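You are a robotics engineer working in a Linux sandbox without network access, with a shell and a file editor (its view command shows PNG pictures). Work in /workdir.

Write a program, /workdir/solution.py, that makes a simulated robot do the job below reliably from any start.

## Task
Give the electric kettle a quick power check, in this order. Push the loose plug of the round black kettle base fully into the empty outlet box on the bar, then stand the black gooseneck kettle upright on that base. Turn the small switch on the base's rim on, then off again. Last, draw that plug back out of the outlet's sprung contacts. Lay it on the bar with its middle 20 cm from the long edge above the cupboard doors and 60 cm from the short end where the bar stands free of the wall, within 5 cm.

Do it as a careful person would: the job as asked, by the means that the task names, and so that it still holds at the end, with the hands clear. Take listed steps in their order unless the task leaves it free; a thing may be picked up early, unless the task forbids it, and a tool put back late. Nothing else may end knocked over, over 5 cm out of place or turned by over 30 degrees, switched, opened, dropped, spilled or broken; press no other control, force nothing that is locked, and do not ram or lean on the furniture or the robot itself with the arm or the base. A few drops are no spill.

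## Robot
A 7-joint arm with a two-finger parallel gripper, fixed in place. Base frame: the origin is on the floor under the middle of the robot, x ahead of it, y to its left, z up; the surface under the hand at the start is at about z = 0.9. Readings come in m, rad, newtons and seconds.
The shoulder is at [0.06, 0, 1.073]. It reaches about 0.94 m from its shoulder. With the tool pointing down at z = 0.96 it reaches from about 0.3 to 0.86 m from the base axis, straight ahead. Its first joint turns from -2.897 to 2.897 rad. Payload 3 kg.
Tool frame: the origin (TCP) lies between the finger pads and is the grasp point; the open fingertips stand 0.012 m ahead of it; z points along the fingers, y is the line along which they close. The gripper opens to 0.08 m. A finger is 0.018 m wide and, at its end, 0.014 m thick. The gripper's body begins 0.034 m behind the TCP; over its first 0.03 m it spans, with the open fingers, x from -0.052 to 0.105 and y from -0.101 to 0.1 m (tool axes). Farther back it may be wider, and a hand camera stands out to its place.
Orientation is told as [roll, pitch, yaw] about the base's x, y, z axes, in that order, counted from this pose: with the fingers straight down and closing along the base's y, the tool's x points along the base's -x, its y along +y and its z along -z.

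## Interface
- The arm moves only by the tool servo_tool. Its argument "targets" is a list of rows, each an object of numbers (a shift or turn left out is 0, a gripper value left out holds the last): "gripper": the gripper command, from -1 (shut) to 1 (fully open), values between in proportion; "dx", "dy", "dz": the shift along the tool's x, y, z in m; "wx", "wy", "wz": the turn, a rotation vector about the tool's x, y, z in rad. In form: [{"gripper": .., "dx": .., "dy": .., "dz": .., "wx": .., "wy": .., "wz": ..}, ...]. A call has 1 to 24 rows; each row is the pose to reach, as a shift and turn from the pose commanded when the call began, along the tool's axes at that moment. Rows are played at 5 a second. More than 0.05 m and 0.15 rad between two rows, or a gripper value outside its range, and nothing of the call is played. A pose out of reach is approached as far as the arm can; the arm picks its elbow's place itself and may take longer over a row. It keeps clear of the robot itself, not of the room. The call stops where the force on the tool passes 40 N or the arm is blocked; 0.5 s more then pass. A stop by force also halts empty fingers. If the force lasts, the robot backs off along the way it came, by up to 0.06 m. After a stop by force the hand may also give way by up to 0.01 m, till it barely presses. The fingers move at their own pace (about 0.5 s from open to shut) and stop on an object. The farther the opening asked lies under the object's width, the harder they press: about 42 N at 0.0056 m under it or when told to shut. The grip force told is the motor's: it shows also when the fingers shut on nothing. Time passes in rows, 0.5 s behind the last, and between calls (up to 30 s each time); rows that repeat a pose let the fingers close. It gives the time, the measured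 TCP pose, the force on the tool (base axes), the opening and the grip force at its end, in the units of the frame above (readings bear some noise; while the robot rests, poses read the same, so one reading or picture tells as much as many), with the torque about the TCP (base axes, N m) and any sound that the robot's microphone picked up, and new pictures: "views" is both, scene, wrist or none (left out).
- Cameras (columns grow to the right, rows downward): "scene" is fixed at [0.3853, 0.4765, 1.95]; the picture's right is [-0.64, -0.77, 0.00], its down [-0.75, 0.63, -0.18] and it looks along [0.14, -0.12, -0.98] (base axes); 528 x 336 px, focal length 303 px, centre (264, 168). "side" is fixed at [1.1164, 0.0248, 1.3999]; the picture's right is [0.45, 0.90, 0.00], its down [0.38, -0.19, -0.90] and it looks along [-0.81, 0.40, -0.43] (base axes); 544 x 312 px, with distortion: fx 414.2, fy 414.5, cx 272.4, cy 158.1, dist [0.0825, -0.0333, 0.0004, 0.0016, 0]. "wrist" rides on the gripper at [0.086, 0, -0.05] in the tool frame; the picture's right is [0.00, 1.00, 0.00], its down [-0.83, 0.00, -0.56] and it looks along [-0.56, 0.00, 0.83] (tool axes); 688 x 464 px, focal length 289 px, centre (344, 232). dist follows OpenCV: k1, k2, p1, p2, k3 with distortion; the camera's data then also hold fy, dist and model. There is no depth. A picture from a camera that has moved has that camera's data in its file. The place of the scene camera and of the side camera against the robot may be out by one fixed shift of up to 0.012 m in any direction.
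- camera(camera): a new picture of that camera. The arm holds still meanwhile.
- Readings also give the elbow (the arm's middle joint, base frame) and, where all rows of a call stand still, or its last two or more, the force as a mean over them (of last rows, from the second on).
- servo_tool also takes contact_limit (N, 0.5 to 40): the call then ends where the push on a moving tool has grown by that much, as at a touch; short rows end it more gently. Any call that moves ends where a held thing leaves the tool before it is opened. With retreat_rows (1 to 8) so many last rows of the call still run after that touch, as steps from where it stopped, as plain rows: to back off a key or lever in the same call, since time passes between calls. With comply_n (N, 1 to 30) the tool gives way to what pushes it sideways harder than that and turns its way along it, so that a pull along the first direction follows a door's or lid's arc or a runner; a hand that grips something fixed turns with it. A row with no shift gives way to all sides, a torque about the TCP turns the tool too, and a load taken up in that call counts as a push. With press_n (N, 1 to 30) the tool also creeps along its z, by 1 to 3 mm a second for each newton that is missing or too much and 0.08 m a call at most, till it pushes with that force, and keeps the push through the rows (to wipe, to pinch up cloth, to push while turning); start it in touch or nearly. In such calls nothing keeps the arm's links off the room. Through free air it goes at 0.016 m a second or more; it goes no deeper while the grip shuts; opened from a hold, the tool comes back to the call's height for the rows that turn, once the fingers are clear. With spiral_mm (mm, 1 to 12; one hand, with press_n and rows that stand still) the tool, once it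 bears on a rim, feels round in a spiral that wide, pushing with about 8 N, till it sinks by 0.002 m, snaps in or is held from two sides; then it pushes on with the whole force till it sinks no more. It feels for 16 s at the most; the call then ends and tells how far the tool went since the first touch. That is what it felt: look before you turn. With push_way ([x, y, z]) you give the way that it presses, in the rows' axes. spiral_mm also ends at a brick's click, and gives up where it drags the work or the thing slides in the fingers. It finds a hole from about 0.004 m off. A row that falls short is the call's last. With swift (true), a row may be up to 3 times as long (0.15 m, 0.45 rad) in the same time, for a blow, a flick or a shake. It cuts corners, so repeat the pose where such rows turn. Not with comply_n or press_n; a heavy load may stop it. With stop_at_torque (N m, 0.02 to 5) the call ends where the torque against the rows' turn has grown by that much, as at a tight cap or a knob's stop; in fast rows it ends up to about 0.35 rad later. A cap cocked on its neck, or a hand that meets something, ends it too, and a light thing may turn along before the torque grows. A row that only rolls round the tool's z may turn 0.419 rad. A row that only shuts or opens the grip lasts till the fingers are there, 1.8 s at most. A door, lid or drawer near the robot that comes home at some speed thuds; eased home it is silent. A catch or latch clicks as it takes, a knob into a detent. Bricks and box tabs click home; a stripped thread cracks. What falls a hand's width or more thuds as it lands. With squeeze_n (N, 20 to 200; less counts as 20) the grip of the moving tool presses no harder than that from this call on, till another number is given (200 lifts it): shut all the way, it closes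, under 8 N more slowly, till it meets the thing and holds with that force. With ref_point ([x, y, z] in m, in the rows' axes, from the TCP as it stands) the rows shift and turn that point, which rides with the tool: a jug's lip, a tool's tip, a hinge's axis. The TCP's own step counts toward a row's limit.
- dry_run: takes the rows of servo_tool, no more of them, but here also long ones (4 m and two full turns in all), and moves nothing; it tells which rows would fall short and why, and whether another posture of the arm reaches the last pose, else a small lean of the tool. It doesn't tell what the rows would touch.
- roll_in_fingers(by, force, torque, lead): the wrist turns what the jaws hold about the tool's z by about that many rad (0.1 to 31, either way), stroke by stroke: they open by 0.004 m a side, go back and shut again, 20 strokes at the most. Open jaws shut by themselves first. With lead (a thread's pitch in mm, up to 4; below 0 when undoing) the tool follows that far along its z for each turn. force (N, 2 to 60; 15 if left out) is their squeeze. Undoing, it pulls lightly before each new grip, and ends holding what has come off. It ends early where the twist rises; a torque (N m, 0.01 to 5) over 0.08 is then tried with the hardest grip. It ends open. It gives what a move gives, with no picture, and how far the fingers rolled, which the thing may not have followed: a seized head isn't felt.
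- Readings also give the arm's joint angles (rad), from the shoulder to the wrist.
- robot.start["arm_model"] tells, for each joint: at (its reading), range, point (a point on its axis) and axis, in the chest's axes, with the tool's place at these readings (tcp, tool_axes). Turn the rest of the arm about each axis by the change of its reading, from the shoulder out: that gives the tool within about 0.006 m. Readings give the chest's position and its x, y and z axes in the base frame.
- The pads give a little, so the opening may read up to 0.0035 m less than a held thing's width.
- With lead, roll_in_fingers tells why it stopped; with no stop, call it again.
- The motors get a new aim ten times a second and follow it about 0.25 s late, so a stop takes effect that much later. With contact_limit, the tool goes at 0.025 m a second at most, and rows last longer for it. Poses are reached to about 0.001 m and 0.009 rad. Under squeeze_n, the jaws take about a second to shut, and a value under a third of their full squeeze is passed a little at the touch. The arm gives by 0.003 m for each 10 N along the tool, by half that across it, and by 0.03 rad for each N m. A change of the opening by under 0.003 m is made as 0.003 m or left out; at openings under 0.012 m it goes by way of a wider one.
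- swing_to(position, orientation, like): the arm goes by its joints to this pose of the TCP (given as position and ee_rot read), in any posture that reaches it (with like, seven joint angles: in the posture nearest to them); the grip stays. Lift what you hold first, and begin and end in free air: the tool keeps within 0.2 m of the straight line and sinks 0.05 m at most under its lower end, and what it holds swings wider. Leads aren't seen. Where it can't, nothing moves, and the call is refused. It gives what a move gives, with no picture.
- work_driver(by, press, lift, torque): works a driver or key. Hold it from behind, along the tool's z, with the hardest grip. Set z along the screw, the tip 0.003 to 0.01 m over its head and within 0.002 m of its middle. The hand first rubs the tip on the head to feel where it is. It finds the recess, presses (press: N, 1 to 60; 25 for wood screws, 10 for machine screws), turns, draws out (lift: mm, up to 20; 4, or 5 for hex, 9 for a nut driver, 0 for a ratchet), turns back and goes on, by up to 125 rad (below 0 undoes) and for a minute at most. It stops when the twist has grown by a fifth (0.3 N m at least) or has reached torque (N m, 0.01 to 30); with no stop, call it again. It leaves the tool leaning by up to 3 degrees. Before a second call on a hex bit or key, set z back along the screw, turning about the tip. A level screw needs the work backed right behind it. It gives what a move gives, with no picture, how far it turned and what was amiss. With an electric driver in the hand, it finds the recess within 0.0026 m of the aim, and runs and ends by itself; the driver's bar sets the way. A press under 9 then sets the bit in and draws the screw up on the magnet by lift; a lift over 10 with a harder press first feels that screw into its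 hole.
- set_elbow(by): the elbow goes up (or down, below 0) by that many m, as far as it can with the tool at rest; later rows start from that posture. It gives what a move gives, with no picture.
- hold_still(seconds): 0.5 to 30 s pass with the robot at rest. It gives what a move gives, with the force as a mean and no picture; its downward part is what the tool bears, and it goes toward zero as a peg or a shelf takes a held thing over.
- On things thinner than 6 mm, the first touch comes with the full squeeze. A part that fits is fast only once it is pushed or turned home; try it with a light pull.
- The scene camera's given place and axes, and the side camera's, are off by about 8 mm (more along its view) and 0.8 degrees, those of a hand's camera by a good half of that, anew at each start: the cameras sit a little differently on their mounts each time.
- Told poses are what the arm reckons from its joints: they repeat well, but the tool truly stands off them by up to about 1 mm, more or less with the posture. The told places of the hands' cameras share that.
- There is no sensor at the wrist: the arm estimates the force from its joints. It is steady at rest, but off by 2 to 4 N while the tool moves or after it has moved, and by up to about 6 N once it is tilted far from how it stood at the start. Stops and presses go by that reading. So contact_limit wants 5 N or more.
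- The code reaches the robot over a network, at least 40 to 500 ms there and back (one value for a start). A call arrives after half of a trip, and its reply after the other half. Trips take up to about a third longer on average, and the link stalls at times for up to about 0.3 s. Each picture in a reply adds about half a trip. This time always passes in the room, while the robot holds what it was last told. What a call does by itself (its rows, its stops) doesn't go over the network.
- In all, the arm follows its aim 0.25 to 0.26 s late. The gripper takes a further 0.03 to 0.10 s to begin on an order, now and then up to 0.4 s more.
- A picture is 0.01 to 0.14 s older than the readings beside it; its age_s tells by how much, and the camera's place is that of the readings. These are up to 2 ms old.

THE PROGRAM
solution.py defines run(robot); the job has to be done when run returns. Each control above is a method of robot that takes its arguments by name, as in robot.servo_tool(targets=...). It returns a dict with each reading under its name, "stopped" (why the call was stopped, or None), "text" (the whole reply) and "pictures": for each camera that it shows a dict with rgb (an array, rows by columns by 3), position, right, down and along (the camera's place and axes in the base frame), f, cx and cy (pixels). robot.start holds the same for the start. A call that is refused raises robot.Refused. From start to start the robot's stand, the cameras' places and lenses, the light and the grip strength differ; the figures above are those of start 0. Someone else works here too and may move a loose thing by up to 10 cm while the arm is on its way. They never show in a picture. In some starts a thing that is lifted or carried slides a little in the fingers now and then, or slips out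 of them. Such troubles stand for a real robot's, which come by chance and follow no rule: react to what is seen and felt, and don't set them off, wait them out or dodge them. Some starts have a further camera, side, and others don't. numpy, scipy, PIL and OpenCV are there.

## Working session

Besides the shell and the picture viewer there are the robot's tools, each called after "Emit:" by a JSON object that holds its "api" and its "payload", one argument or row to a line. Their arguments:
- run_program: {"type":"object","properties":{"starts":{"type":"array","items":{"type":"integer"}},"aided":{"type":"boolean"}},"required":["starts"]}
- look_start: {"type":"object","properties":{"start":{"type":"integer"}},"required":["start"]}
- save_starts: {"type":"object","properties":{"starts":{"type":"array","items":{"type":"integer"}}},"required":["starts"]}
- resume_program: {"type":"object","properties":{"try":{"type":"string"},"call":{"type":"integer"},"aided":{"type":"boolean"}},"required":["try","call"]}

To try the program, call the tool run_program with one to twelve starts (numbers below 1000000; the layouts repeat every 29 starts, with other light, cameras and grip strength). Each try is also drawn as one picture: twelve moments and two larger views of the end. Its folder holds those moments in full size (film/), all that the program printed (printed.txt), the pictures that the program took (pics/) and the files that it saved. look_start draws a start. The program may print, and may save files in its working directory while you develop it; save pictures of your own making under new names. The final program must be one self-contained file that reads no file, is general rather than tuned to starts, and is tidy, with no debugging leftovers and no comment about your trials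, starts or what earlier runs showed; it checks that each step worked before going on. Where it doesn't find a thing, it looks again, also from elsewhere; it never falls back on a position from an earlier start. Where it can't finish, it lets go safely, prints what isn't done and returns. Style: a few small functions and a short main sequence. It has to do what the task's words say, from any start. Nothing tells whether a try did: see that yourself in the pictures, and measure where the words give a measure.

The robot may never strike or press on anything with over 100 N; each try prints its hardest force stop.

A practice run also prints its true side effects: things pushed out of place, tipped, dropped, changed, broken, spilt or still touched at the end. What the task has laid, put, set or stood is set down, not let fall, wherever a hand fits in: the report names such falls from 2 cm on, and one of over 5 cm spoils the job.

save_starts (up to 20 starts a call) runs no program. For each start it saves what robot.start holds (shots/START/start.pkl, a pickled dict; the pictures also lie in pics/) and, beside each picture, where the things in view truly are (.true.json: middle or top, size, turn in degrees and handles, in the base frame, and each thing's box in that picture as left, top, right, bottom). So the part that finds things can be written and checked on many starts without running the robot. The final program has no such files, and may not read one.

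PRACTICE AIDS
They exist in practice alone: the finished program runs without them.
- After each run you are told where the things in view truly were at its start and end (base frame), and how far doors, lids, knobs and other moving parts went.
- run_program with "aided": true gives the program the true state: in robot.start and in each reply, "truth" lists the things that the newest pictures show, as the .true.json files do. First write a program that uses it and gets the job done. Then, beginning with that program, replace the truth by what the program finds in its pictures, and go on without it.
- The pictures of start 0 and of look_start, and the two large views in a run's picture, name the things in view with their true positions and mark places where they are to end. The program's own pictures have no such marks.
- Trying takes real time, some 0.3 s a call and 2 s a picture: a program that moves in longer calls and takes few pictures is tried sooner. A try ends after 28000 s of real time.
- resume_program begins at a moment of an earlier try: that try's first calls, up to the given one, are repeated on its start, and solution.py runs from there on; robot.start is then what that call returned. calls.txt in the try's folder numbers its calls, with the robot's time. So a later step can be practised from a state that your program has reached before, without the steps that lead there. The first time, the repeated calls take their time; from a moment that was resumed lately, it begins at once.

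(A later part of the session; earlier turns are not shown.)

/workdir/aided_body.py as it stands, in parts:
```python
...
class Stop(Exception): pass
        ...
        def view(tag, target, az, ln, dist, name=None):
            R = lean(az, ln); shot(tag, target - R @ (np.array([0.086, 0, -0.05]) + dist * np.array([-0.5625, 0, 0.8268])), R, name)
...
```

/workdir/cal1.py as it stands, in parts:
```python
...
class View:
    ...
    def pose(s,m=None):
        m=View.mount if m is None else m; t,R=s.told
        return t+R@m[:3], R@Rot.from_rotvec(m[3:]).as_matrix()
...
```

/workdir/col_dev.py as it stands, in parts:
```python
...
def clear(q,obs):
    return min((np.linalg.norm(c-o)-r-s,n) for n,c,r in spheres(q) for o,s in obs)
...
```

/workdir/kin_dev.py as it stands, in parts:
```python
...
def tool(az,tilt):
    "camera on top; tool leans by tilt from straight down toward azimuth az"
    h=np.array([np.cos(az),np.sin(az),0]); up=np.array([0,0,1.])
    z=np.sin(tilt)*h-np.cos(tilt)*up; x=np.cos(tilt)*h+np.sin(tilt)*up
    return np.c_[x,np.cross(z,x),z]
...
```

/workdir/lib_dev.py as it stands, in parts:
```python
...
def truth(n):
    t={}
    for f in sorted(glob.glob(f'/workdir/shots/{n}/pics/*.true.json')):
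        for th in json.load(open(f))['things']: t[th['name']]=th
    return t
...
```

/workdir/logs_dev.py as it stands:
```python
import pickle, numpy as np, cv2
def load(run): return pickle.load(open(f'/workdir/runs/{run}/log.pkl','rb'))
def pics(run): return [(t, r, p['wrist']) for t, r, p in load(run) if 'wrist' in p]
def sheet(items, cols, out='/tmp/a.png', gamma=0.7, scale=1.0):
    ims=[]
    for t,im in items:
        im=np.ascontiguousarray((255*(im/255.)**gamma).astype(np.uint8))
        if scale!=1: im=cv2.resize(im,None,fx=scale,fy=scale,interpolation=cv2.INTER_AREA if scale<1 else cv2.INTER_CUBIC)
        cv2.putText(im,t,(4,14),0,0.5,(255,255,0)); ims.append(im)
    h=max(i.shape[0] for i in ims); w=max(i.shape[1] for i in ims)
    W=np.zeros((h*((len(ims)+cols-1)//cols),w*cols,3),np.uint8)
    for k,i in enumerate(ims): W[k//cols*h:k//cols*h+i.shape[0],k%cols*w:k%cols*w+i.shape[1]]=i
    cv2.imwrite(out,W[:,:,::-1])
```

```bash
cd /workdir; cat > vis_dev.py <<'E'
import itertools

import cv2
import numpy as np
from scipy.optimize import least_squares
from scipy.spatial.transform import Rotation

BAR = 0.9
UP = np.array([0.0, 0.0, 1.0])
PIN_SPACING = 0.019
HOLE_HEIGHT = 0.062


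class Pose:
    def __init__(self, p=(0, 0, 0), R=np.eye(3)):
        self.p, self.R = np.array(p, float), R

    def __matmul__(self, other):
        return Pose(self(other.p), self.R @ other.R)

    def __call__(self, points):
        return np.asarray(points) @ self.R.T + self.p

    def __add__(self, shift):
        return Pose(self.p + shift, self.R)

    def inverse(self):
        return Pose(-self.p @ self.R, self.R.T)

    def moved(self, twist):
        return self @ Pose(twist[:3], Rotation.from_rotvec(twist[3:]).as_matrix())

    def twist_to(self, other):
        step = self.inverse() @ other
        return np.r_[step.p, Rotation.from_matrix(step.R).as_rotvec()]


def turned(yaw=0.0, pitch=0.0, roll=0.0):
    return Rotation.from_euler('xyz', [roll, pitch, yaw]).as_matrix()


def heading(vector):
    return np.arctan2(vector[1], vector[0])


def way(yaw):
    return np.array([np.cos(yaw), np.sin(yaw), 0.0])


DOWN = np.diag([-1.0, 1.0, -1.0])


def box(x, y, z):
    return np.array(list(itertools.product(x, y, z)))


def tool_pose(reply):
    return Pose(reply['position'], turned(*reply['ee_rot'][::-1]) @ DOWN)


class View:
    def __init__(self, reply, mount):
        picture = reply['pictures']['wrist']
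        self.mount = mount
        self.tool = tool_pose(reply)
        self.told = Pose(picture['position'], np.c_[picture['right'], picture['down'], picture['along']])
        self.focal, self.centre = picture['f'], np.array([picture['cx'], picture['cy']]) - 0.5
        self.grey = cv2.GaussianBlur(picture['rgb'].mean(2).astype(np.float32), (0, 0), 0.7) + 4
        self.gap = reply['finger_gap']
        self.rgb = picture['rgb']

    def camera(self):
        return self.told.moved(self.mount)

    def project(self, points):
        seen = self.camera().inverse()(points)
        return seen[..., :2] / np.maximum(seen[..., 2:], 1e-3) * self.focal + self.centre

    def on_level(self, pixels, z):
        camera = self.camera()
        rays = np.c_[(pixels - self.centre) / self.focal, np.ones(len(pixels))] @ camera.R.T
        return camera.p + rays * (z - camera.p[2]) / np.minimum(rays[:, 2:], -1e-3)


def dark_dots(view):
    around = cv2.morphologyEx(view.grey, cv2.MORPH_CLOSE, np.ones((19, 19)))
    depth = (1 - view.grey / around) * (around > 0.6 * np.percentile(view.grey, 80))
    count, labels, stats, _ = cv2.connectedComponentsWithStats((depth > 0.27).astype(np.uint8))
    dots = []
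    for label in np.flatnonzero(stats[:, 2:4].max(1) < 24):
        rows, columns = np.nonzero(labels == label)
        dots.append(np.average([columns, rows], axis=1, weights=depth[rows, columns] - 0.25))
    return np.reshape(dots, (-1, 2))


def hole_pairs(view):
    dots = dark_dots(view)
    places = view.on_level(dots, BAR + HOLE_HEIGHT)
    for i, j in itertools.permutations(range(len(dots)), 2):
        span = places[j] - places[i]
        facing = np.cross(span, UP)
        if abs(np.linalg.norm(span) - PIN_SPACING) < 0.003 and facing @ (view.camera().p - places[i]) > 0:
            yield view, dots[[i, j]], Pose(places[[i, j]].mean(0), turned(heading(facing)))


HOLES = np.array([[0, -PIN_SPACING / 2, 0], [0, PIN_SPACING / 2, 0]])


def find_outlet(views):
    pairs = [pair for view in views for pair in hole_pairs(view)]
    groups = [[pair for pair in pairs if np.all(np.abs(guess.twist_to(pair[2])) < [0.03] * 3 + [0.35] * 3)]
              for _, _, guess in pairs]
    return max(groups, key=lambda group: len({pair[0] for pair in group}), default=[])


def calibrate(sightings, mount):
    def misfit(x):
        mount[:] = x[:6]
        holes = Pose(x[6:9], turned(x[9]))(HOLES)
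        errors = [(view.project(holes) - dots).ravel() for view, dots, _ in sightings]
        return np.concatenate(errors + [x[:6] * 0.3 / 0.006])

    guess = sightings[-1][2]
    x = np.r_[mount, guess.p, heading(guess.R[:, 0])]
    x = least_squares(misfit, x, loss='soft_l1', f_scale=0.5, x_scale=0.01).x
    return Pose(x[6:9], turned(x[9])), misfit(x)
E
cat > data_dev.py <<'E'
from logs_dev import *
import vis_dev as V
from vis_dev import *
np.set_printoptions(precision=2,suppress=True,linewidth=200)
RUNS=['016_start3','016_start4','014_start5']+['017_start%d'%i for i in range(6,12)]
def views(run):
    m=np.zeros(6); out=[]
    for t,r,p in pics(run):
        v=View(dict(r,pictures={'wrist':p}),m); v.tag=t; v.truth={x['name']:x for x in r.get('truth',[])}; out.append(v)
    return out,m
def first(vs,name): return next(v.truth[name] for v in vs if name in v.truth)
E
python - <<'E'
from data_dev import *
for run in RUNS:
    vs,m=views(run); face=np.array(first(vs,'socket')['centre'])-[0.011,0,0]
    print(run,[len(list(hole_pairs(v))) for v in vs[:16]],end=' ')
    for sel in (vs[1:10],vs[0:15]):
        m[:]=0; g=find_outlet(sel); o,e=calibrate(g,m)
        print('\n   ',len(g),m*1000,'err',(o.p-face)*1000,np.degrees(heading(-o.R[:,0])).round(1),np.abs(e[:-6]).max().round(2),np.std(e[:-6]).round(2),end='')
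    print()
E
```

```text
016_start3 [10, 6, 8, 3, 5, 6, 2, 11, 1, 6, 2, 0, 7, 7, 5, 10] 
    8 [5.15 1.63 7.76 1.11 2.6  0.52] err [ 0.19 -0.07  0.32] 0.1 0.37 0.17
    11 [5.03 0.82 8.13 1.17 3.11 0.12] err [-0.02 -0.06 -0.75] 0.0 0.51 0.24
016_start4 [1, 5, 6, 3, 3, 0, 3, 1, 1, 1, 2, 0, 4, 4, 7, 6] 
    6 [-1.7  -1.15 12.86 -2.15 10.52 -5.56] err [ 0.26 -0.7  -0.04] 0.1 0.26 0.09
    9 [-1.22 -2.26 13.36 -3.4  10.33 -6.06] err [ 0.1  -0.18 -1.03] 0.1 0.38 0.14
014_start5 [1, 3, 9, 8, 19, 14, 2, 13, 5, 1, 8, 8, 1, 0, 6, 15] 
    8 [ 0.74  2.    2.64 -2.43  4.58 -3.92] err [0.86 0.07 0.02] -0.1 0.8 0.21
    10 [ 0.57  0.64  4.1  -3.61  4.37 -4.07] err [ 1.04 -0.22 -1.61] -0.1 0.81 0.21
017_start6 [8, 10, 6, 6, 15, 3, 2, 8, 5, 3, 6, 0, 45, 12, 13, 19] 
    8 [ 1.08  3.96 -3.86  2.14 -1.14  0.55] err [-1.48 -1.36 -0.73] 0.2 0.48 0.19
    14 [ 1.47 -7.18  4.83 -6.25  0.04 -5.22] err [ -2.98  -0.49 -12.  ] -1.0 60.88 15.32
017_start7 [5, 4, 6, 2, 3, 13, 1, 1, 4, 4, 1, 2, 19, 0, 4, 19] 
    7 [-1.07 -1.15  8.14  3.2   4.39  6.17] err [-0.05  0.53  1.23] -0.0 0.33 0.1
    9 [-0.78 -2.66  9.32  1.78  4.05  5.86] err [-0.05  0.78 -0.33] 0.1 0.35 0.15
017_start8 [22, 3, 4, 2, 4, 2, 5, 6, 3, 1, 3, 1, 1, 1, 5, 14] 
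    7 [ 0.74  3.03  7.37  2.46  6.07 -6.88] err [-0.22 -0.   -0.04] 0.1 0.34 0.17
    10 [ 1.08  2.36  8.04  1.57  5.87 -7.16] err [-0.12  0.3  -0.87] 0.1 0.43 0.19
017_start9 [8, 9, 2, 2, 8, 1, 1, 3, 4, 2, 2, 3, 0, 10, 8, 19] 
    8 [-0.41 -0.67  1.36  4.27 10.25  1.03] err [ 0.06  1.07 -0.97] 0.1 0.91 0.2
    12 [-0.84 -1.08  1.91  4.   10.38  1.25] err [-0.05  0.6  -1.28] -0.1 39.08 7.88
017_start10 [2, 7, 7, 2, 7, 7, 3, 2, 4, 2, 2, 0, 3, 3, 5, 19] 
    8 [ 2.46  2.88  4.75 -0.22 -4.59 -6.61] err [ 0.67  1.   -0.84] -0.1 0.23 0.12
    10 [ 1.64  1.59  6.46 -1.61 -4.49 -5.4 ] err [ 0.88  0.04 -2.15] -0.0 0.77 0.29
017_start11 [12, 7, 12, 2, 7, 5, 1, 2, 5, 4, 2, 2, 61, 1, 14, 24] 
    7 [ -4.25  -1.76  -0.61   2.23   7.34 -10.26] err [-0.7   0.52 -4.26] 0.4 0.49 0.21
    10 [-3.6   1.41 -3.53  4.93  6.99 -9.42] err [-0.75  1.23 -0.83] 0.3 0.71 0.29
```

```bash
cd /workdir; python - <<'E'
s=open('vis_dev.py').read()
s=s[:s.index('class View:')]
s+='''class View:
    def __init__(self, reply, mount):
        picture = reply['pictures']['wrist']
        self.mount = mount
        self.tool = tool_pose(reply)
        self.told = Pose(picture['position'], np.c_[picture['right'], picture['down'], picture['along']])
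        self.focal, self.centre = picture['f'], np.array([picture['cx'], picture['cy']]) - 0.5
        self.grey = cv2.GaussianBlur(picture['rgb'].mean(2).astype(np.float32), (0, 0), 0.7) + 4
        self.rgb = picture['rgb']
        half = reply['finger_gap'] / 2
        fingers = [self.tool(part * [1, side, 1] + [0, side * half, 0]) for part in FINGER for side in (-1, 1)]
        self.clear = 1 - self.cover(fingers)

    def camera(self):
        return self.told.moved(self.mount)

    def project(self, points):
        seen = self.camera().inverse()(points)
        return seen[..., :2] / np.maximum(seen[..., 2:], 5e-3) * self.focal + self.centre

    def on_level(self, pixels, z):
        camera = self.camera()
        rays = np.c_[(pixels - self.centre) / self.focal, np.ones(len(pixels))] @ camera.R.T
        return camera.p + rays * (z - camera.p[2]) / np.minimum(rays[:, 2:], -1e-3)

    def cover(self, parts):
        mask = np.zeros(self.grey.shape, np.float32)
        for part in parts:
            cv2.fillConvexPoly(mask, cv2.convexHull(self.project(part).round().astype(np.int32)), 1)
        return mask


def sample(image, pixels):
    return map_coordinates(image, [pixels[..., 1], pixels[..., 0]], order=1)


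FINGER = [box((-0.012, 0.012), (-0.002, 0.018), (-0.009, 0.014)),
          np.r_[box((-0.012, 0.012), (0.003, 0.018), [0]), box((-0.014, 0.014), (0.01, 0.032), [-0.04])]]
HOLES = np.array([[0, -PIN_SPACING / 2, 0], [0, PIN_SPACING / 2, 0]])


def dark_dots(view):
    around = cv2.morphologyEx(view.grey, cv2.MORPH_CLOSE, np.ones((19, 19)))
    depth = (1 - view.grey / around) * (around > 0.6 * np.percentile(view.grey, 80)) * view.clear
    _, labels, stats, centres = cv2.connectedComponentsWithStats((depth > 0.27).astype(np.uint8))
    distance = np.linalg.norm(view.on_level(centres, BAR + HOLE_HEIGHT) - view.camera().p, axis=1)
    size = stats[:, 2:4].max(1) * distance / view.focal
    dots = []
    for label in np.flatnonzero((size > 0.003) & (size < 0.011)):
        rows, columns = np.nonzero(labels == label)
        dots.append(np.average([columns, rows], axis=1, weights=depth[rows, columns] - 0.25))
    return np.reshape(dots, (-1, 2))


def hole_pairs(view):
    dots = dark_dots(view)
    places = view.on_level(dots, BAR + HOLE_HEIGHT)
    for i, j in itertools.permutations(range(len(dots)), 2):
        span = places[j] - places[i]
        facing = np.cross(span, UP)
        if abs(np.linalg.norm(span) - PIN_SPACING) < 0.003 and facing @ (view.camera().p - places[i]) > 0:
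            yield dots[[i, j]], Pose(places[[i, j]].mean(0), turned(heading(facing)))


def agreeing(pairs, guess):
    def distance(pair):
        return np.linalg.norm(guess.twist_to(pair[1]) / ([0.03] * 3 + [0.35] * 3))

    nearest = {view: min(found, key=distance) for view, found in pairs.items() if found}
    return {view: pair[0] for view, pair in nearest.items() if distance(pair) < 1}


def find_outlet(views):
    pairs = {view: list(hole_pairs(view)) for view in views}
    guesses = [pair[1] for view in views[::-1] for pair in pairs[view]]
    guess = max(guesses, key=lambda pose: len(agreeing(pairs, pose)), default=None)
    sightings = agreeing(pairs, guess)
    if len(sightings) < 3:
        return None
    mount = views[0].mount

    def misfit(x):
        mount[:] = x[:6]
        holes = Pose(x[6:9], turned(x[9]))(HOLES)
        errors = [(view.project(holes) - dots).ravel() for view, dots in sightings.items()]
        return np.concatenate(errors + [x[:6] * 0.3 / 0.007])

    x = np.r_[mount, guess.p, heading(guess.R[:, 0])]
    for scale in (5, 0.7):
        x = least_squares(misfit, x, loss='cauchy', f_scale=scale, x_scale=0.01).x
    mount[:] = x[:6]
    find_outlet.e = misfit(x)[:-6]
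    return Pose(x[6:9], turned(x[9]))


def outline(view, parts):
    points, normals = [], []
    for part in parts:
        pixels = view.project(part)
        loop = cv2.convexHull(pixels.astype(np.float32), returnPoints=False)[:, 0]
        loop = np.r_[loop, loop[0]]
        sides = np.diff(pixels[loop], axis=0)
        lengths = np.linalg.norm(sides, axis=1) + 1e-9
        ends = np.cumsum(lengths)
        along = np.arange(0, ends[-1], max(2.5, ends[-1] / 200))
        side = np.searchsorted(ends, along)
        back = ((ends[side] - along) / lengths[side])[:, None]
        points.append(part[loop[side]] * back + part[loop[side + 1]] * (1 - back))
        normals.append(sides[side, ::-1] * [1, -1] / lengths[side, None])
    points, normals = np.concatenate(points), np.concatenate(normals)
    outside = view.project(points) + 2 * normals
    keep = sample(view.clear * (1 - view.cover(parts)), outside) > 0.7
    return points[keep], normals[keep]


def edges(view, parts, reach):
    points, normals = outline(view, parts)
    steps = np.arange(-reach - 2, reach + 2.1, 0.5)
    pixels = view.project(points)
    profiles = sample(view.grey, pixels[:, None] + steps[:, None] * normals[:, None]) + 1
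    rise = np.log(profiles[:, 8:] / profiles[:, :-8])
    best = np.argmax(rise * (1 - 0.4 * np.abs(steps[4:-4]) / reach), axis=1)
    window = np.take_along_axis(profiles, best[:, None] + np.arange(9), axis=1)
    slope = np.maximum(np.diff(window), 0) ** 2 + 1e-9
    offsets = steps[best] + 0.25 + 0.5 * (slope * np.arange(8)).sum(1) / slope.sum(1)
    strong = window[:, -1] > 1.25 * window[:, 0]
    share = np.sum(strong & (np.abs(offsets) < 1.5)) / max(len(points), 20)
    return points[strong], normals[strong], (pixels + offsets[:, None] * normals)[strong], share


def fit(views, shape, pose, slack, reaches=(12, 8, 4, 3, 3)):
    x = np.zeros(6)
    for reach in reaches:
        now = pose.moved(x * slack)
        marks = [edges(view, [now(part) for part in shape], reach) for view in views]

        def misfit(x):
            move = pose.moved(x * slack) @ now.inverse()
            errors = np.concatenate([((view.project(move(points)) - found) * normals).sum(1)
                                     for view, (points, normals, found, _) in zip(views, marks)])
            return np.r_[np.arctan(errors * 3 / reach) * reach / 3, x]

        x = least_squares(misfit, x, method='lm', max_nfev=40).x
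    return pose.moved(x * slack), [mark[3] for mark in marks]
'''
s=s.replace("from scipy.optimize","from scipy.ndimage import map_coordinates\nfrom scipy.optimize")
open('vis_dev.py','w').write(s)
E
cat >> data_dev.py <<'E'
def calibrated(run):
    vs,m=views(run); find_outlet(vs[1:10]); o=find_outlet(vs[1:15]); return vs,m,o
def tag(vs,t,k=0): return [v for v in vs if v.tag==t][k]
def overlay(v,parts,crop=None,z=3,pad=25,reach=4):
    pts,n=outline(v,parts); uv=v.project(pts); e=edges(v,parts,reach)
    a=np.maximum(uv.min(0)-pad,0).astype(int); b=np.minimum(uv.max(0)+pad,[688,464]).astype(int)
    if crop: z=min(crop[0]/(b-a)[0],crop[1]/(b-a)[1])
    im=cv2.resize(v.rgb[a[1]:b[1],a[0]:b[0]],None,fx=z,fy=z,interpolation=cv2.INTER_CUBIC)
    for P,c in ((uv,(255,0,0)),(e[2],(0,255,0))):
        for q in P: cv2.circle(im,tuple((((q-a+.5)*z-.5)*16).astype(int)),14,c,-1,cv2.LINE_AA,4)
    return im
E
python - <<'E'
from data_dev import *
for run in RUNS:
    vs,m=views(run); face=np.array(first(vs,'socket')['centre'])-[0.011,0,0]
    print(run,[len(list(hole_pairs(v))) for v in vs[:16]],end=' ')
    for sel in (vs[1:6],vs[1:10],vs[0:15]):
        o=find_outlet(sel); e=find_outlet.e
        print('\n   ',len(e)//4,m*1000,'err',(o.p-face)*1000,np.degrees(heading(-o.R[:,0])).round(1),np.abs(e).max().round(2),end='')
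    print()
vs,m,o=calibrated('017_start9')
sheet([(t,(tag(vs,t).rgb*(0.6+0.4*tag(vs,t).clear[...,None])).astype(np.uint8)) for t in ('pre','at','lift','front','near','push')],3,scale=0.8)
E
```

```text
016_start3 [1, 1, 1, 0, 2, 4, 1, 1, 1, 1, 2, 0, 0, 2, 4, 1] 
    3 [ 5.43  2.96  1.5  -2.7   3.49 -1.96] err [0.82 1.71 7.35] -0.1 0.09
    6 [4.98 1.6  7.89 1.25 2.96 0.47] err [ 0.13 -0.19  0.28] 0.0 0.36
    9 [4.99 0.79 7.95 1.07 3.42 0.03] err [ 0.01 -0.04 -0.74] 0.0 0.43
016_start4 [0, 2, 0, 1, 0, 0, 1, 1, 1, 1, 1, 0, 0, 0, 1, 1] Traceback (most recent call last):
  File "<stdin>", line 7, in <module>
AttributeError: 'NoneType' object has no attribute 'p'
```

View /tmp/a.png

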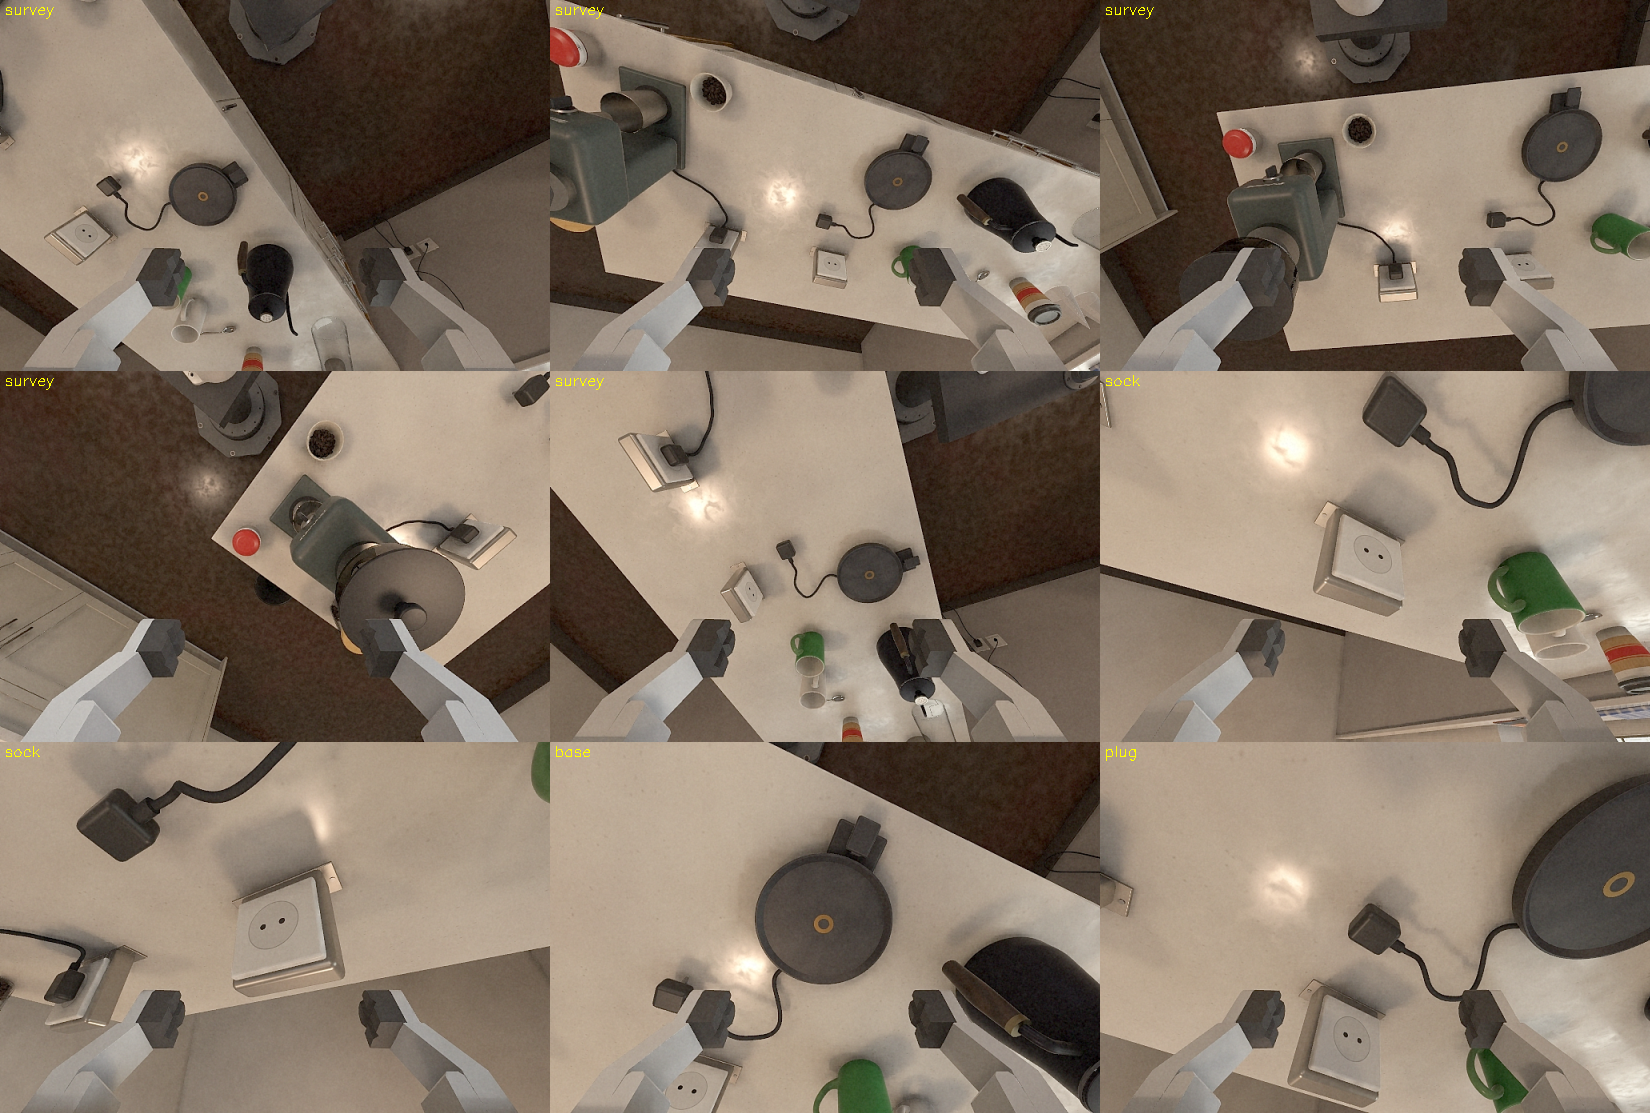

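```bash
cd /workdir; python - <<'E'
from data_dev import *
items=[]
for run in RUNS:
    vs,m=views(run); face=np.array(first(vs,'socket')['centre'])-[0.011,0,0]
    find_outlet(vs[1:10]); H=face+HOLES; out=[]
    for v in vs[1:6]:
        around=cv2.morphologyEx(v.grey,cv2.MORPH_CLOSE,np.ones((19,19))); d=1-v.grey/around
        uv=v.project(H).round().astype(int)
        if (uv<10).any() or (uv>[678,454]).any(): out.append(None); continue
        out.append((round(float(min(d[y-1:y+2,x-1:x+2].max() for x,y in uv)),2),round(float(around[uv[0,1],uv[0,0]]/np.percentile(v.grey,80)),2),int(v.clear[uv[0,1],uv[0,0]])))
    print(run,out)
vs,m,o=calibrated('017_start9')
sheet([(t,(tag(vs,t).rgb*(0.6+0.4*tag(vs,t).clear[...,None])).astype(np.uint8)) for t in ('pre','at','lift','front','near','push')],3,scale=0.8)
E
```

```text
016_start3 [(0.65, 0.93, 1), (0.41, 0.97, 1), (0.43, 0.92, 0), None, (0.39, 0.96, 1)]
016_start4 [(0.05, 0.85, 1), (0.1, 0.87, 1), (0.05, 0.85, 1), None, (0.11, 0.84, 1)]
014_start5 [(0.51, 1.07, 1), (0.33, 1.11, 1), (0.35, 1.08, 1), None, (0.27, 1.1, 1)]
017_start6 [(0.79, 0.95, 1), (0.6, 1.0, 1), (0.61, 0.93, 0), None, (0.52, 0.97, 1)]
017_start7 [(0.58, 0.97, 1), (0.35, 0.99, 1), (0.4, 0.98, 1), None, (0.27, 0.94, 1)]
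017_start8 [(0.45, 0.9, 1), (0.32, 0.93, 1), (0.34, 0.85, 1), None, (0.25, 0.9, 1)]
017_start9 [(0.56, 0.91, 1), (0.39, 0.95, 1), (0.43, 0.87, 0), None, (0.36, 0.92, 1)]
017_start10 [(0.59, 0.95, 1), (0.41, 0.97, 1), (0.39, 0.94, 1), None, (0.3, 0.96, 1)]
017_start11 [(0.39, 1.09, 1), (0.3, 1.1, 1), (0.33, 1.05, 1), None, (0.24, 1.11, 1)]
```

View /tmp/a.png

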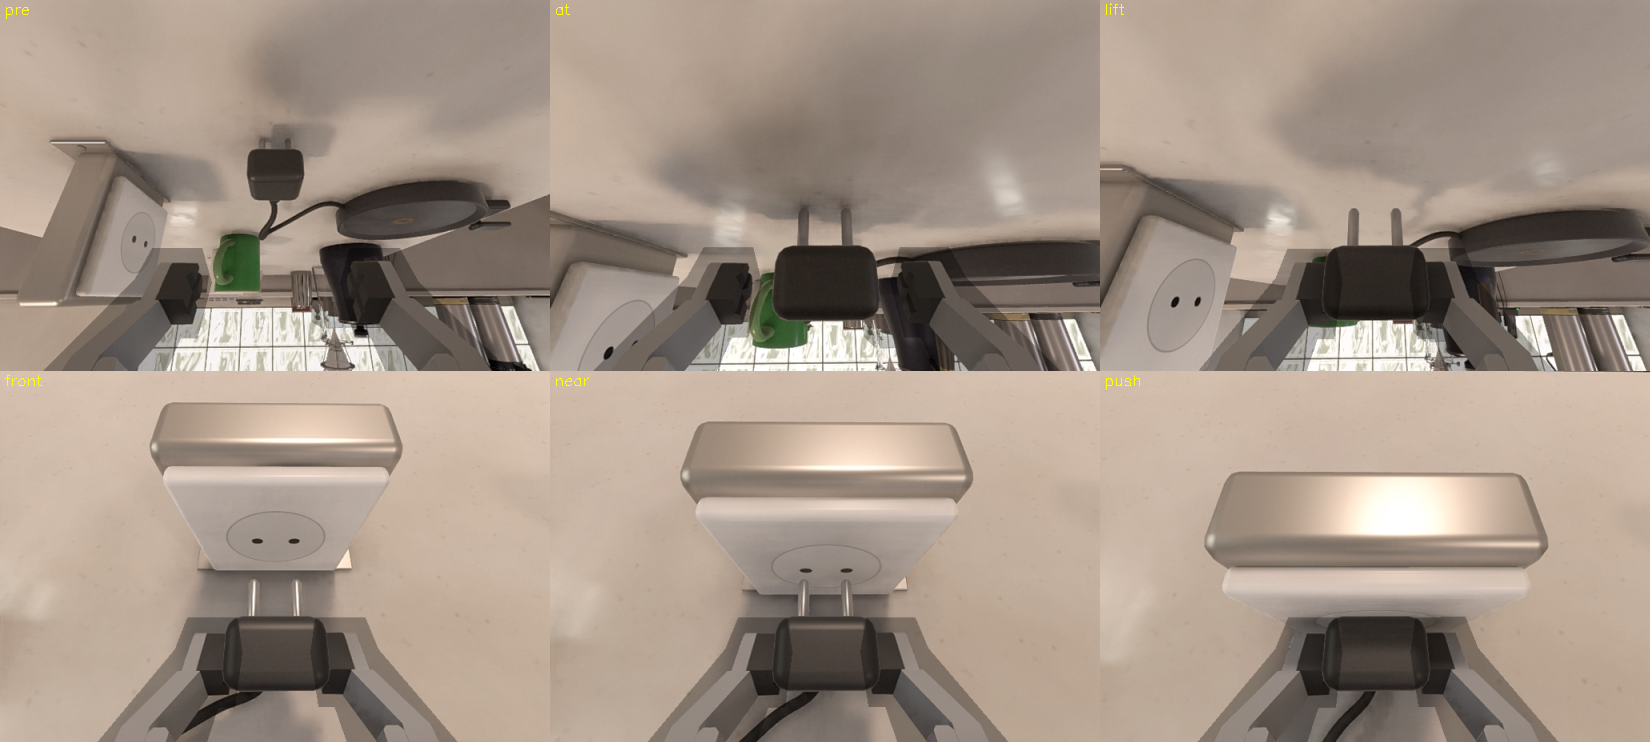

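```bash
cd /workdir; sed -i 's/depth > 0.27/depth > 0.17/; s/depth\[rows, columns\] - 0.25/depth[rows, columns] - 0.16/; s/(size > 0.003) \& (size < 0.011)/(size > 0.003) \& (size < 0.013)/' vis_dev.py; python - <<'E'
from data_dev import *
for run in RUNS:
    vs,m=views(run); face=np.array(first(vs,'socket')['centre'])-[0.011,0,0]
    print(run,[len(list(hole_pairs(v))) for v in vs[:16]],end=' ')
    if run=='016_start4':
        for v in vs[1:10]: print([((p.p-face)*1000,np.degrees(heading(-p.R[:,0])).round()) for _,p in hole_pairs(v) if np.linalg.norm(p.p-face)<0.06])
    for sel in (vs[1:6],vs[1:10],vs[0:15]):
        o=find_outlet(sel); e=find_outlet.e
        if o: print('\n   ',len(e)//4,m*1000,'err',(o.p-face)*1000,np.degrees(heading(-o.R[:,0])).round(1),np.abs(e).max().round(2),end='')
    print()
E
```

```text
016_start3 [3, 2, 1, 1, 1, 1, 1, 1, 1, 1, 4, 0, 0, 0, 13, 15] 
    3 [ 5.47  3.18  1.64 -2.65  3.16 -1.81] err [0.68 1.72 7.69] -0.0 0.1
    6 [5.09 2.22 7.55 1.6  2.57 0.79] err [ 0.15 -0.17  0.96] 0.0 0.37
    9 [ 6.51 10.35  2.08  5.99 -0.18  2.43] err [0.41 0.81 9.89] 0.8 2.69
016_start4 [0, 1, 1, 1, 3, 2, 1, 1, 3, 1, 2, 0, 0, 1, 3, 4] [(array([16.18, -8.28,  0.  ]), np.float64(-2.0))]
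[(array([ 5.97, -3.73,  0.  ]), np.float64(1.0))]
[(array([5.36, 0.36, 0.  ]), np.float64(-1.0))]
[]
[(array([ 8.75, -1.9 ,  0.  ]), np.float64(-2.0))]
[(array([ 1.69, -0.84,  0.  ]), np.float64(-0.0))]
[(array([ 1.38, -1.7 ,  0.  ]), np.float64(-1.0))]
[]
[(array([13.2 ,  4.89,  0.  ]), np.float64(0.0))]

    4 [-2.07 -1.17 10.62 -4.24 10.38 -3.91] err [ 1.49 -1.32  1.72] -1.2 0.29
    7 [-1.79 -1.88 13.22 -3.29 11.25 -5.31] err [ 0.27 -0.63 -0.69] -0.0 0.31
    9 [-1.72 -2.17 13.29 -3.52 11.26 -5.51] err [ 0.18 -0.54 -0.93] -0.2 52.96
014_start5 [0, 1, 2, 3, 7, 3, 1, 2, 0, 2, 1, 0, 1, 0, 9, 15] 
    4 [ 0.55  1.8   3.25 -3.07  5.07 -4.05] err [ 1.88  0.69 -1.17] 0.4 0.11
    7 [ 0.52  1.2   3.48 -2.99  4.94 -3.22] err [ 0.85 -0.09 -0.85] -0.0 0.36
    9 [ 0.96  2.71  2.51 -1.89  4.31 -3.56] err [1.23 0.18 0.42] -0.3 44.98
017_start6 [1, 6, 7, 10, 6, 1, 3, 3, 1, 2, 5, 0, 1, 1, 7, 5] 
    3 [-0.07  0.11 -0.16 -0.14  0.31 -1.02] err [-1.58 -1.26 -5.44] -0.1 0.14
    6 [ 1.08  2.43 -3.16  1.09 -1.02  0.56] err [-1.37 -1.31 -2.44] 0.0 0.27
    9 [ 1.78  4.66 -4.48  2.59 -2.1   0.28] err [-1.03 -0.83 -0.42] 0.0 0.45
017_start7 [2, 1, 4, 2, 4, 1, 1, 1, 1, 1, 1, 0, 0, 0, 14, 13] 
    4 [-1.2  -2.38  5.19 -1.7   4.1   6.75] err [0.13 0.01 5.18] -0.1 0.14
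    7 [-1.13 -1.35  8.33  2.71  4.52  6.4 ] err [0.   0.49 1.06] 0.1 0.12
    10 [-0.81 -2.58  8.85  2.01  4.12  5.55] err [-0.11  0.81 -0.29] 0.2 0.51
017_start8 [2, 1, 1, 3, 7, 1, 1, 1, 1, 1, 3, 0, 0, 1, 7, 15] 
    4 [ 0.33  1.7   3.25 -2.81  4.62 -4.79] err [ 0.5  -1.46  4.66] -1.0 0.13
    7 [ 0.51  1.39  9.01  0.96  5.81 -5.88] err [-0.01 -0.32 -1.9 ] -0.1 0.23
    10 [ 1.1   2.27  8.    1.4   5.56 -6.57] err [ 0.04  0.3  -1.  ] 0.1 0.36
017_start9 [1, 1, 3, 2, 1, 1, 2, 2, 1, 1, 2, 2, 0, 1, 12, 6] 
    3 [ 4.33 -1.58 -0.06  0.03  3.7   2.45] err [-2.01  0.04  4.54] -0.4 0.08
    6 [-0.47 -0.26  0.94  4.47 10.86  0.58] err [-0.11  1.14 -0.39] -0.0 0.13
    9 [-0.89 -0.2   1.36  4.83 10.7   1.05] err [-0.06  0.6  -0.41] -0.1 0.27
017_start10 [0, 1, 1, 1, 2, 1, 2, 1, 0, 1, 2, 0, 0, 1, 11, 8] 
    4 [ 2.34  2.51  2.36 -2.66 -4.33 -6.83] err [0.5  1.17 2.26] 0.1 0.08
    7 [ 2.26  2.77  5.19  0.09 -4.59 -6.37] err [ 0.65  0.79 -1.08] -0.0 0.25
    9 [ 1.57  1.73  6.81 -0.89 -4.23 -5.17] err [ 0.75  0.05 -2.14] -0.0 0.44
017_start11 [3, 1, 2, 1, 3, 1, 1, 3, 4, 2, 1, 0, 11, 5, 6, 10] 
    4 [-8.    0.12 -4.22  1.91  9.29 -8.78] err [ 1.19 -1.25 -0.9 ] -0.4 0.26
    7 [ -4.22  -0.87  -1.49   2.35   7.09 -10.8 ] err [-0.75  0.53 -3.1 ] 0.2 0.48
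    10 [ -3.5    1.38  -3.46   4.34   6.49 -10.68] err [-0.9   1.21 -0.64] 0.3 0.71
```

```bash
cd /workdir; python - <<'E'
s=open('vis_dev.py').read()
s=s.replace("    _, labels, stats, centres = cv2.connectedComponentsWithStats((depth > 0.17).astype(np.uint8))","    depth -= np.clip(0.08 / (view.told.p[2] - BAR - HOLE_HEIGHT), 0.17, 0.4)\n    _, labels, stats, centres = cv2.connectedComponentsWithStats((depth > 0).astype(np.uint8))")
s=s.replace("depth[rows, columns] - 0.16","depth[rows, columns]").replace("(size > 0.003)","(size > 0.002)")
s+='''

def rounded(half, radius, middle=(0, 0, 0)):
    ball = np.array([turned(a, b)[:, 0] for a in np.arange(16) * np.pi / 8 for b in np.arange(-4, 5) * np.pi / 8])
    return middle + ball * radius + np.sign(ball.round(6) + 1e-9) * (np.array(half) - radius)


def lathe(*profile):
    ring = np.array([way(a) for a in np.arange(48) * np.pi / 24])
    return np.concatenate([ring * radius + UP * z for radius, z in profile])


def tube(*knots):
    balls = [rounded([radius] * 3, radius, (x, 0, z)) for x, z, radius in knots]
    return [np.r_[a, b] for a, b in zip(balls, balls[1:])]
'''
open('vis_dev.py','w').write(s)
E
cat > tune_dev.py <<'E'
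from data_dev import *
import pickle, os
def alldata():
    return {run:calibrated(run) for run in RUNS}
def tune(make,x0,cases,slack,names=None,prior=0.004,reach=(5,3,3)):
    "cases: list of (views,pose); shape parameters shared, poses free within slack"
    x=np.array(x0,float); poses=[p for _,p in cases]
    for w in reach:
        sh=make(x); poses=[fit(vs,sh,p0,slack,(w+2,w))[0] for (vs,_),p0 in zip(cases,poses)]
        allp=np.concatenate(sh); obs=[]
        for (vs,_),p in zip(cases,poses):
            for v in vs:
                pts,n,f,_=edges(v,[p(q) for q in sh],w)
                if not len(pts): continue
                loc=p.inverse()(pts); pid=[]
                sup=np.array([ (v.project(p(q))@n.T).max(0) for q in sh]); pid=np.argmin(np.abs(sup-(v.project(pts)*n).sum(1)),0)
                obs.append((v,p,n,f,pid))
        def res(y):
            s=make(y); out=[]
            for v,p,n,f,pid in obs:
                sup=np.array([(v.project(p(q))@n.T).max(0) for q in s]); out.append(sup[pid,np.arange(len(n))]-(f*n).sum(1))
            return np.r_[np.concatenate(out)*0.3,(y-x0)/prior]
        r=least_squares(res,x,loss='cauchy',f_scale=0.3,x_scale=0.001,max_nfev=8); x=r.x
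        print((x*1000).round(1).tolist(),'mad',np.median(np.abs(r.fun/0.3)).round(2))
    return x,poses
E
python - <<'E'
from tune_dev import *
D=alldata()
for run,(vs,m,o) in D.items(): print(run,m*1000,(o.p-np.array(first(vs,'socket')['centre'])+[0.011,0,0])*1000)
mk=lambda x:[rounded(x[:3],x[3]),rounded(x[4:7],x[7],(0.026,0,x[8]))]
cases=[]
for run,(vs,m,o) in D.items():
    t=first(vs,'kettle base plug'); cases.append(([tag(vs,'sock',0),tag(vs,'sock',1),tag(vs,'plug'),tag(vs,'pre'),tag(vs,'at')],Pose(np.r_[t['centre'][:2],0.931],turned(np.pi/2))))
x,poses=tune(mk,[0.02,0.018,0.012,0.005,0.007,0.0045,0.0045,0.003,0],cases,np.r_[[0.003]*3,[0.05]*3])
for (vs,p0),p in zip(cases,poses): print(p0.twist_to(p)*[1000,1000,1000,57,57,57])
sheet([(v.tag,overlay(v,[p(q) for q in mk(x)],(320,320))) for (vs,_),p in list(zip(cases,poses))[3:5] for v in vs],5)
E
```

```text
016_start3 [ 4.96  0.91  7.72  1.89  3.6  -1.11] [-0.   -0.01 -0.73]
016_start4 [-1.35 -2.36 13.24 -4.   11.09 -6.01] [ 0.12 -0.14 -1.  ]
014_start5 [ 0.51  0.65  4.12 -3.39  4.66 -3.24] [ 1.08 -0.2  -1.7 ]
017_start6 [ 1.82  4.66 -4.3   2.67 -2.47  0.14] [-1.04 -0.83 -0.45]
017_start7 [-0.85 -2.6   8.81  1.82  4.33  5.65] [-0.11  0.82 -0.26]
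017_start8 [ 1.12  2.29  8.06  1.47  5.47 -6.78] [ 0.01  0.3  -0.98]
017_start9 [-0.9  -0.26  1.35  4.52 10.79  1.39] [-0.03  0.61 -0.44]
017_start10 [ 1.57  1.72  6.82 -0.93 -4.21 -5.18] [ 0.76  0.06 -2.14]
017_start11 [ -3.57   1.31  -3.58   3.89   6.89 -11.41] [-0.94  1.25 -0.54]
[20.2, 18.0, 12.1, 6.3, 9.5, 5.5, 4.9, 5.1, 2.3] mad 0.57
[20.2, 18.0, 12.1, 6.6, 11.3, 5.5, 6.0, 6.5, 2.4] mad 0.37
[20.1, 18.0, 12.1, 6.7, 12.2, 5.5, 6.5, 7.2, 2.3] mad 0.33
[-0.92 -0.46 -0.59  0.42  1.43 -0.15]
[ 0.24 -0.46 -1.24 -0.22  2.58 -0.98]
[ 0.68 -1.28 -1.97 -0.16  2.23 -0.97]
[-0.29  0.8  -0.63  0.    1.   -0.57]
[ 0.86 -0.47 -0.63 -0.13  1.62 -0.8 ]
[-0.33 -0.2  -1.    0.83  1.02  0.2 ]
[ 1.56 -0.61 -0.73 -0.14  1.94 -0.78]
[ 1.01 -1.05 -2.14  0.23  1.72 -0.77]
[ 0.08  0.36 -0.6  -0.25  2.    0.14]
```

View /tmp/a.png

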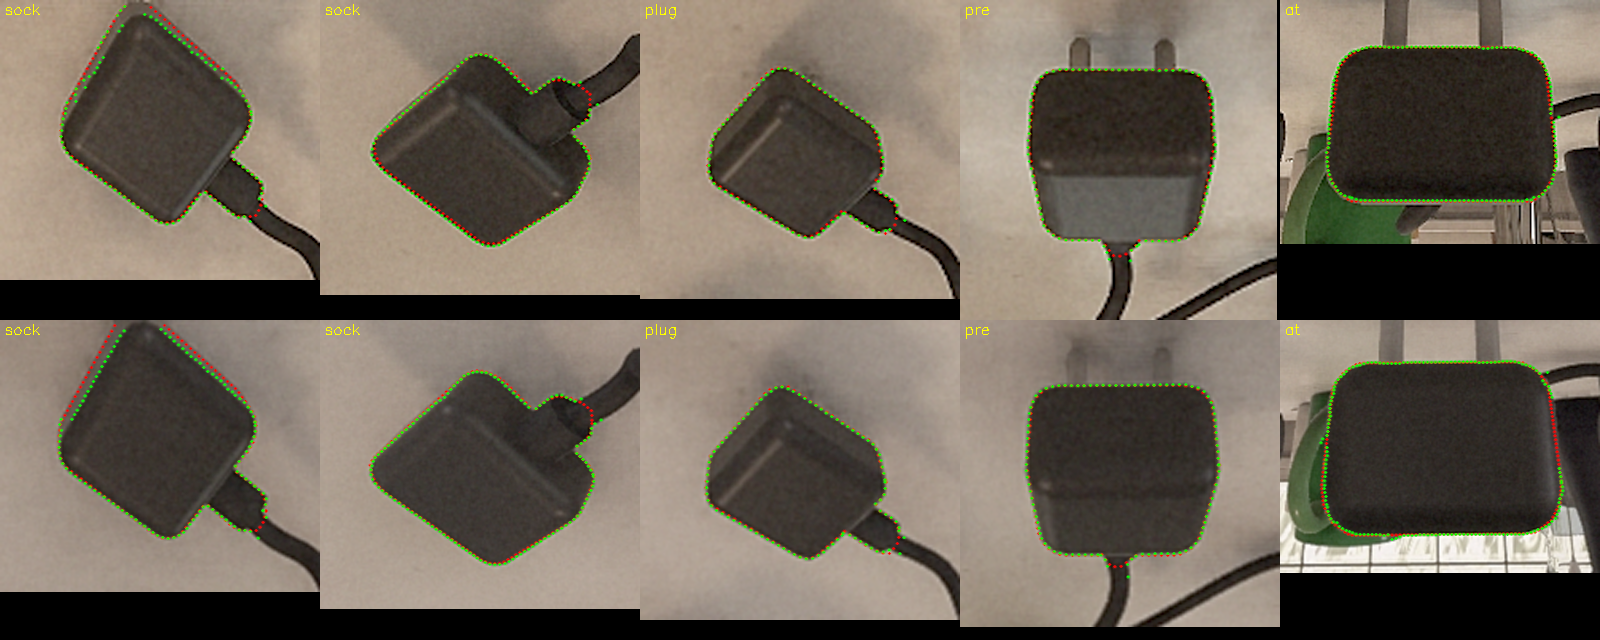

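```bash
cd /workdir; python - <<'E'
from tune_dev import *
D=alldata()
mk=lambda x:[lathe((x[0],x[1]),(x[2],x[3])),box((0.08,x[4]),(-x[5],x[5]),(x[6],x[7])),box((0.088,x[8]),(-x[9],x[9]),(x[10],x[11]))]
cases=[]
for run,(vs,m,o) in list(D.items()):
    t=first(vs,"kettle's base"); cases.append(([tag(vs,'survey',1),tag(vs,'survey',4),tag(vs,'base'),tag(vs,'plug'),tag(vs,'pre')],Pose(np.r_[t['top'][:2],0.9],turned(np.pi))))
x,poses=tune(mk,[0.083,0.002,0.083,0.022,0.123,0.027,0.0,0.010,0.126,0.0125,0.0225,0.0275],cases,np.r_[0.003,0.003,0.0005,0,0,0.05])
for (vs,p0),p in zip(cases,poses): print(p0.twist_to(p)*[1000,1000,1000,57,57,57])
items=[(v.tag,overlay(v,[p(q) for q in mk(x)],(400,330))) for (vs,_),p in list(zip(cases,poses))[3:4] for v in vs[1:]]
def mk2(x):
    prof=[(x[0],x[1]),(x[2],x[3]),(x[4],0.045),(x[5],0.075),(x[6],0.105),(x[7],0.13),(x[8],0.15)]
    return [lathe(*prof[:3])]+[lathe(*prof[i:i+2]) for i in range(2,6)]+[lathe((x[9],x[10]),(x[9],x[11]),(0.01,x[12])),lathe((x[13],x[14]),(x[13],x[15]))]+tube((x[16],x[17],x[18]),(x[19],x[20],x[21]),(x[22],x[23],x[24]))+tube((x[25],x[26],0.005),(x[27],x[28],0.0045),(x[29],x[30],0.004),(x[31],x[32],0.0035))
x0=[0.069,0.001,0.0715,0.015,0.067,0.057,0.047,0.043,0.042,0.044,0.149,0.153,0.16,0.0145,0.166,0.175,-0.116,0.047,0.010,-0.1125,0.085,0.0125,-0.103,0.122,0.010,0.088,0.035,0.095,0.09,0.107,0.13,0.132,0.131]
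cases=[]
for run,(vs,m,o) in list(D.items()):
    if run=='014_start5': continue
    t=first(vs,"gooseneck kettle"); cases.append(([tag(vs,'survey',0),tag(vs,'survey',1),tag(vs,'ket',0),tag(vs,'ket',1),tag(vs,'kpre'),tag(vs,'kat')],Pose(np.array(t['centre'])-[0,0.007,0.075],turned(np.pi/2))))
x,poses=tune(mk2,x0,cases[::2],np.r_[0.003,0.003,0.0005,0,0,0.05],reach=(6,4,3))
for (vs,p0),p in zip(cases[::2],poses): print(p0.twist_to(p)*[1000,1000,1000,57,57,57])
items+=[(v.tag,overlay(v,[p(q) for q in mk2(x)],(400,400))) for (vs,_),p in list(zip(cases[::2],poses))[2:4] for v in vs[2:]]
sheet(items,4)
E
```

```text
[82.4, 1.5, 82.9, 22.3, 118.0, 29.1, 0.7, 9.3, 126.2, 11.8, 22.3, 23.3] mad 0.3
[82.2, 1.4, 82.9, 22.3, 117.4, 29.3, 0.5, 9.3, 126.3, 12.5, 22.3, 22.3] mad 0.25
[82.1, 1.3, 82.9, 22.3, 117.3, 29.3, 0.5, 9.2, 126.2, 12.6, 22.2, 22.2] mad 0.24
[-0.26  0.43  0.04  0.    0.    0.06]
[-0.15  0.55 -0.39  0.    0.   -0.01]
[-1.44 -0.23 -1.64  0.    0.    0.02]
[ 0.64  1.12  1.23  0.    0.   -0.08]
[-0.36 -0.36 -0.51  0.    0.    0.04]
[0.43 0.21 0.24 0.   0.   0.05]
[-0.54 -1.08 -0.21  0.    0.   -0.04]
[-0.93  0.1  -1.04  0.    0.   -0.09]
[ 1.   -0.45 -0.25  0.    0.    0.18]
[69.7, 2.4, 71.0, 16.5, 66.6, 57.3, 47.5, 43.7, 41.6, 43.1, 147.6, 153.2, 160.2, 14.1, 165.9, 175.0, -115.7, 45.2, 10.0, -112.6, 86.1, 12.5, -103.3, 122.8, 10.3, 88.8, 34.8, 98.5, 89.3, 107.8, 130.5, 132.2, 131.7] mad 0.54
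[69.9, 3.0, 70.7, 21.6, 66.3, 57.3, 47.7, 44.0, 41.8, 43.0, 146.8, 153.2, 160.5, 14.1, 165.9, 175.0, -115.0, 42.5, 9.9, -111.9, 88.3, 12.5, -103.3, 124.3, 10.2, 90.4, 33.9, 100.8, 88.8, 109.0, 131.6, 132.7, 133.0] mad 0.43
[70.1, 3.3, 69.5, 32.1, 66.2, 57.3, 47.7, 44.1, 41.9, 42.9, 146.3, 153.3, 160.3, 14.1, 166.2, 175.0, -115.0, 42.8, 10.0, -111.9, 89.5, 12.4, -102.9, 126.6, 10.0, 91.6, 25.7, 101.1, 90.1, 109.5, 132.7, 134.9, 133.7] mad 0.39
[-0.9  -0.22 -1.59  0.    0.    0.22]
[-1.42  0.56 -1.63  0.    0.    0.03]
[-0.37  0.02 -2.03  0.    0.    0.04]
[ 0.41 -0.77 -2.92  0.    0.    0.01]
```

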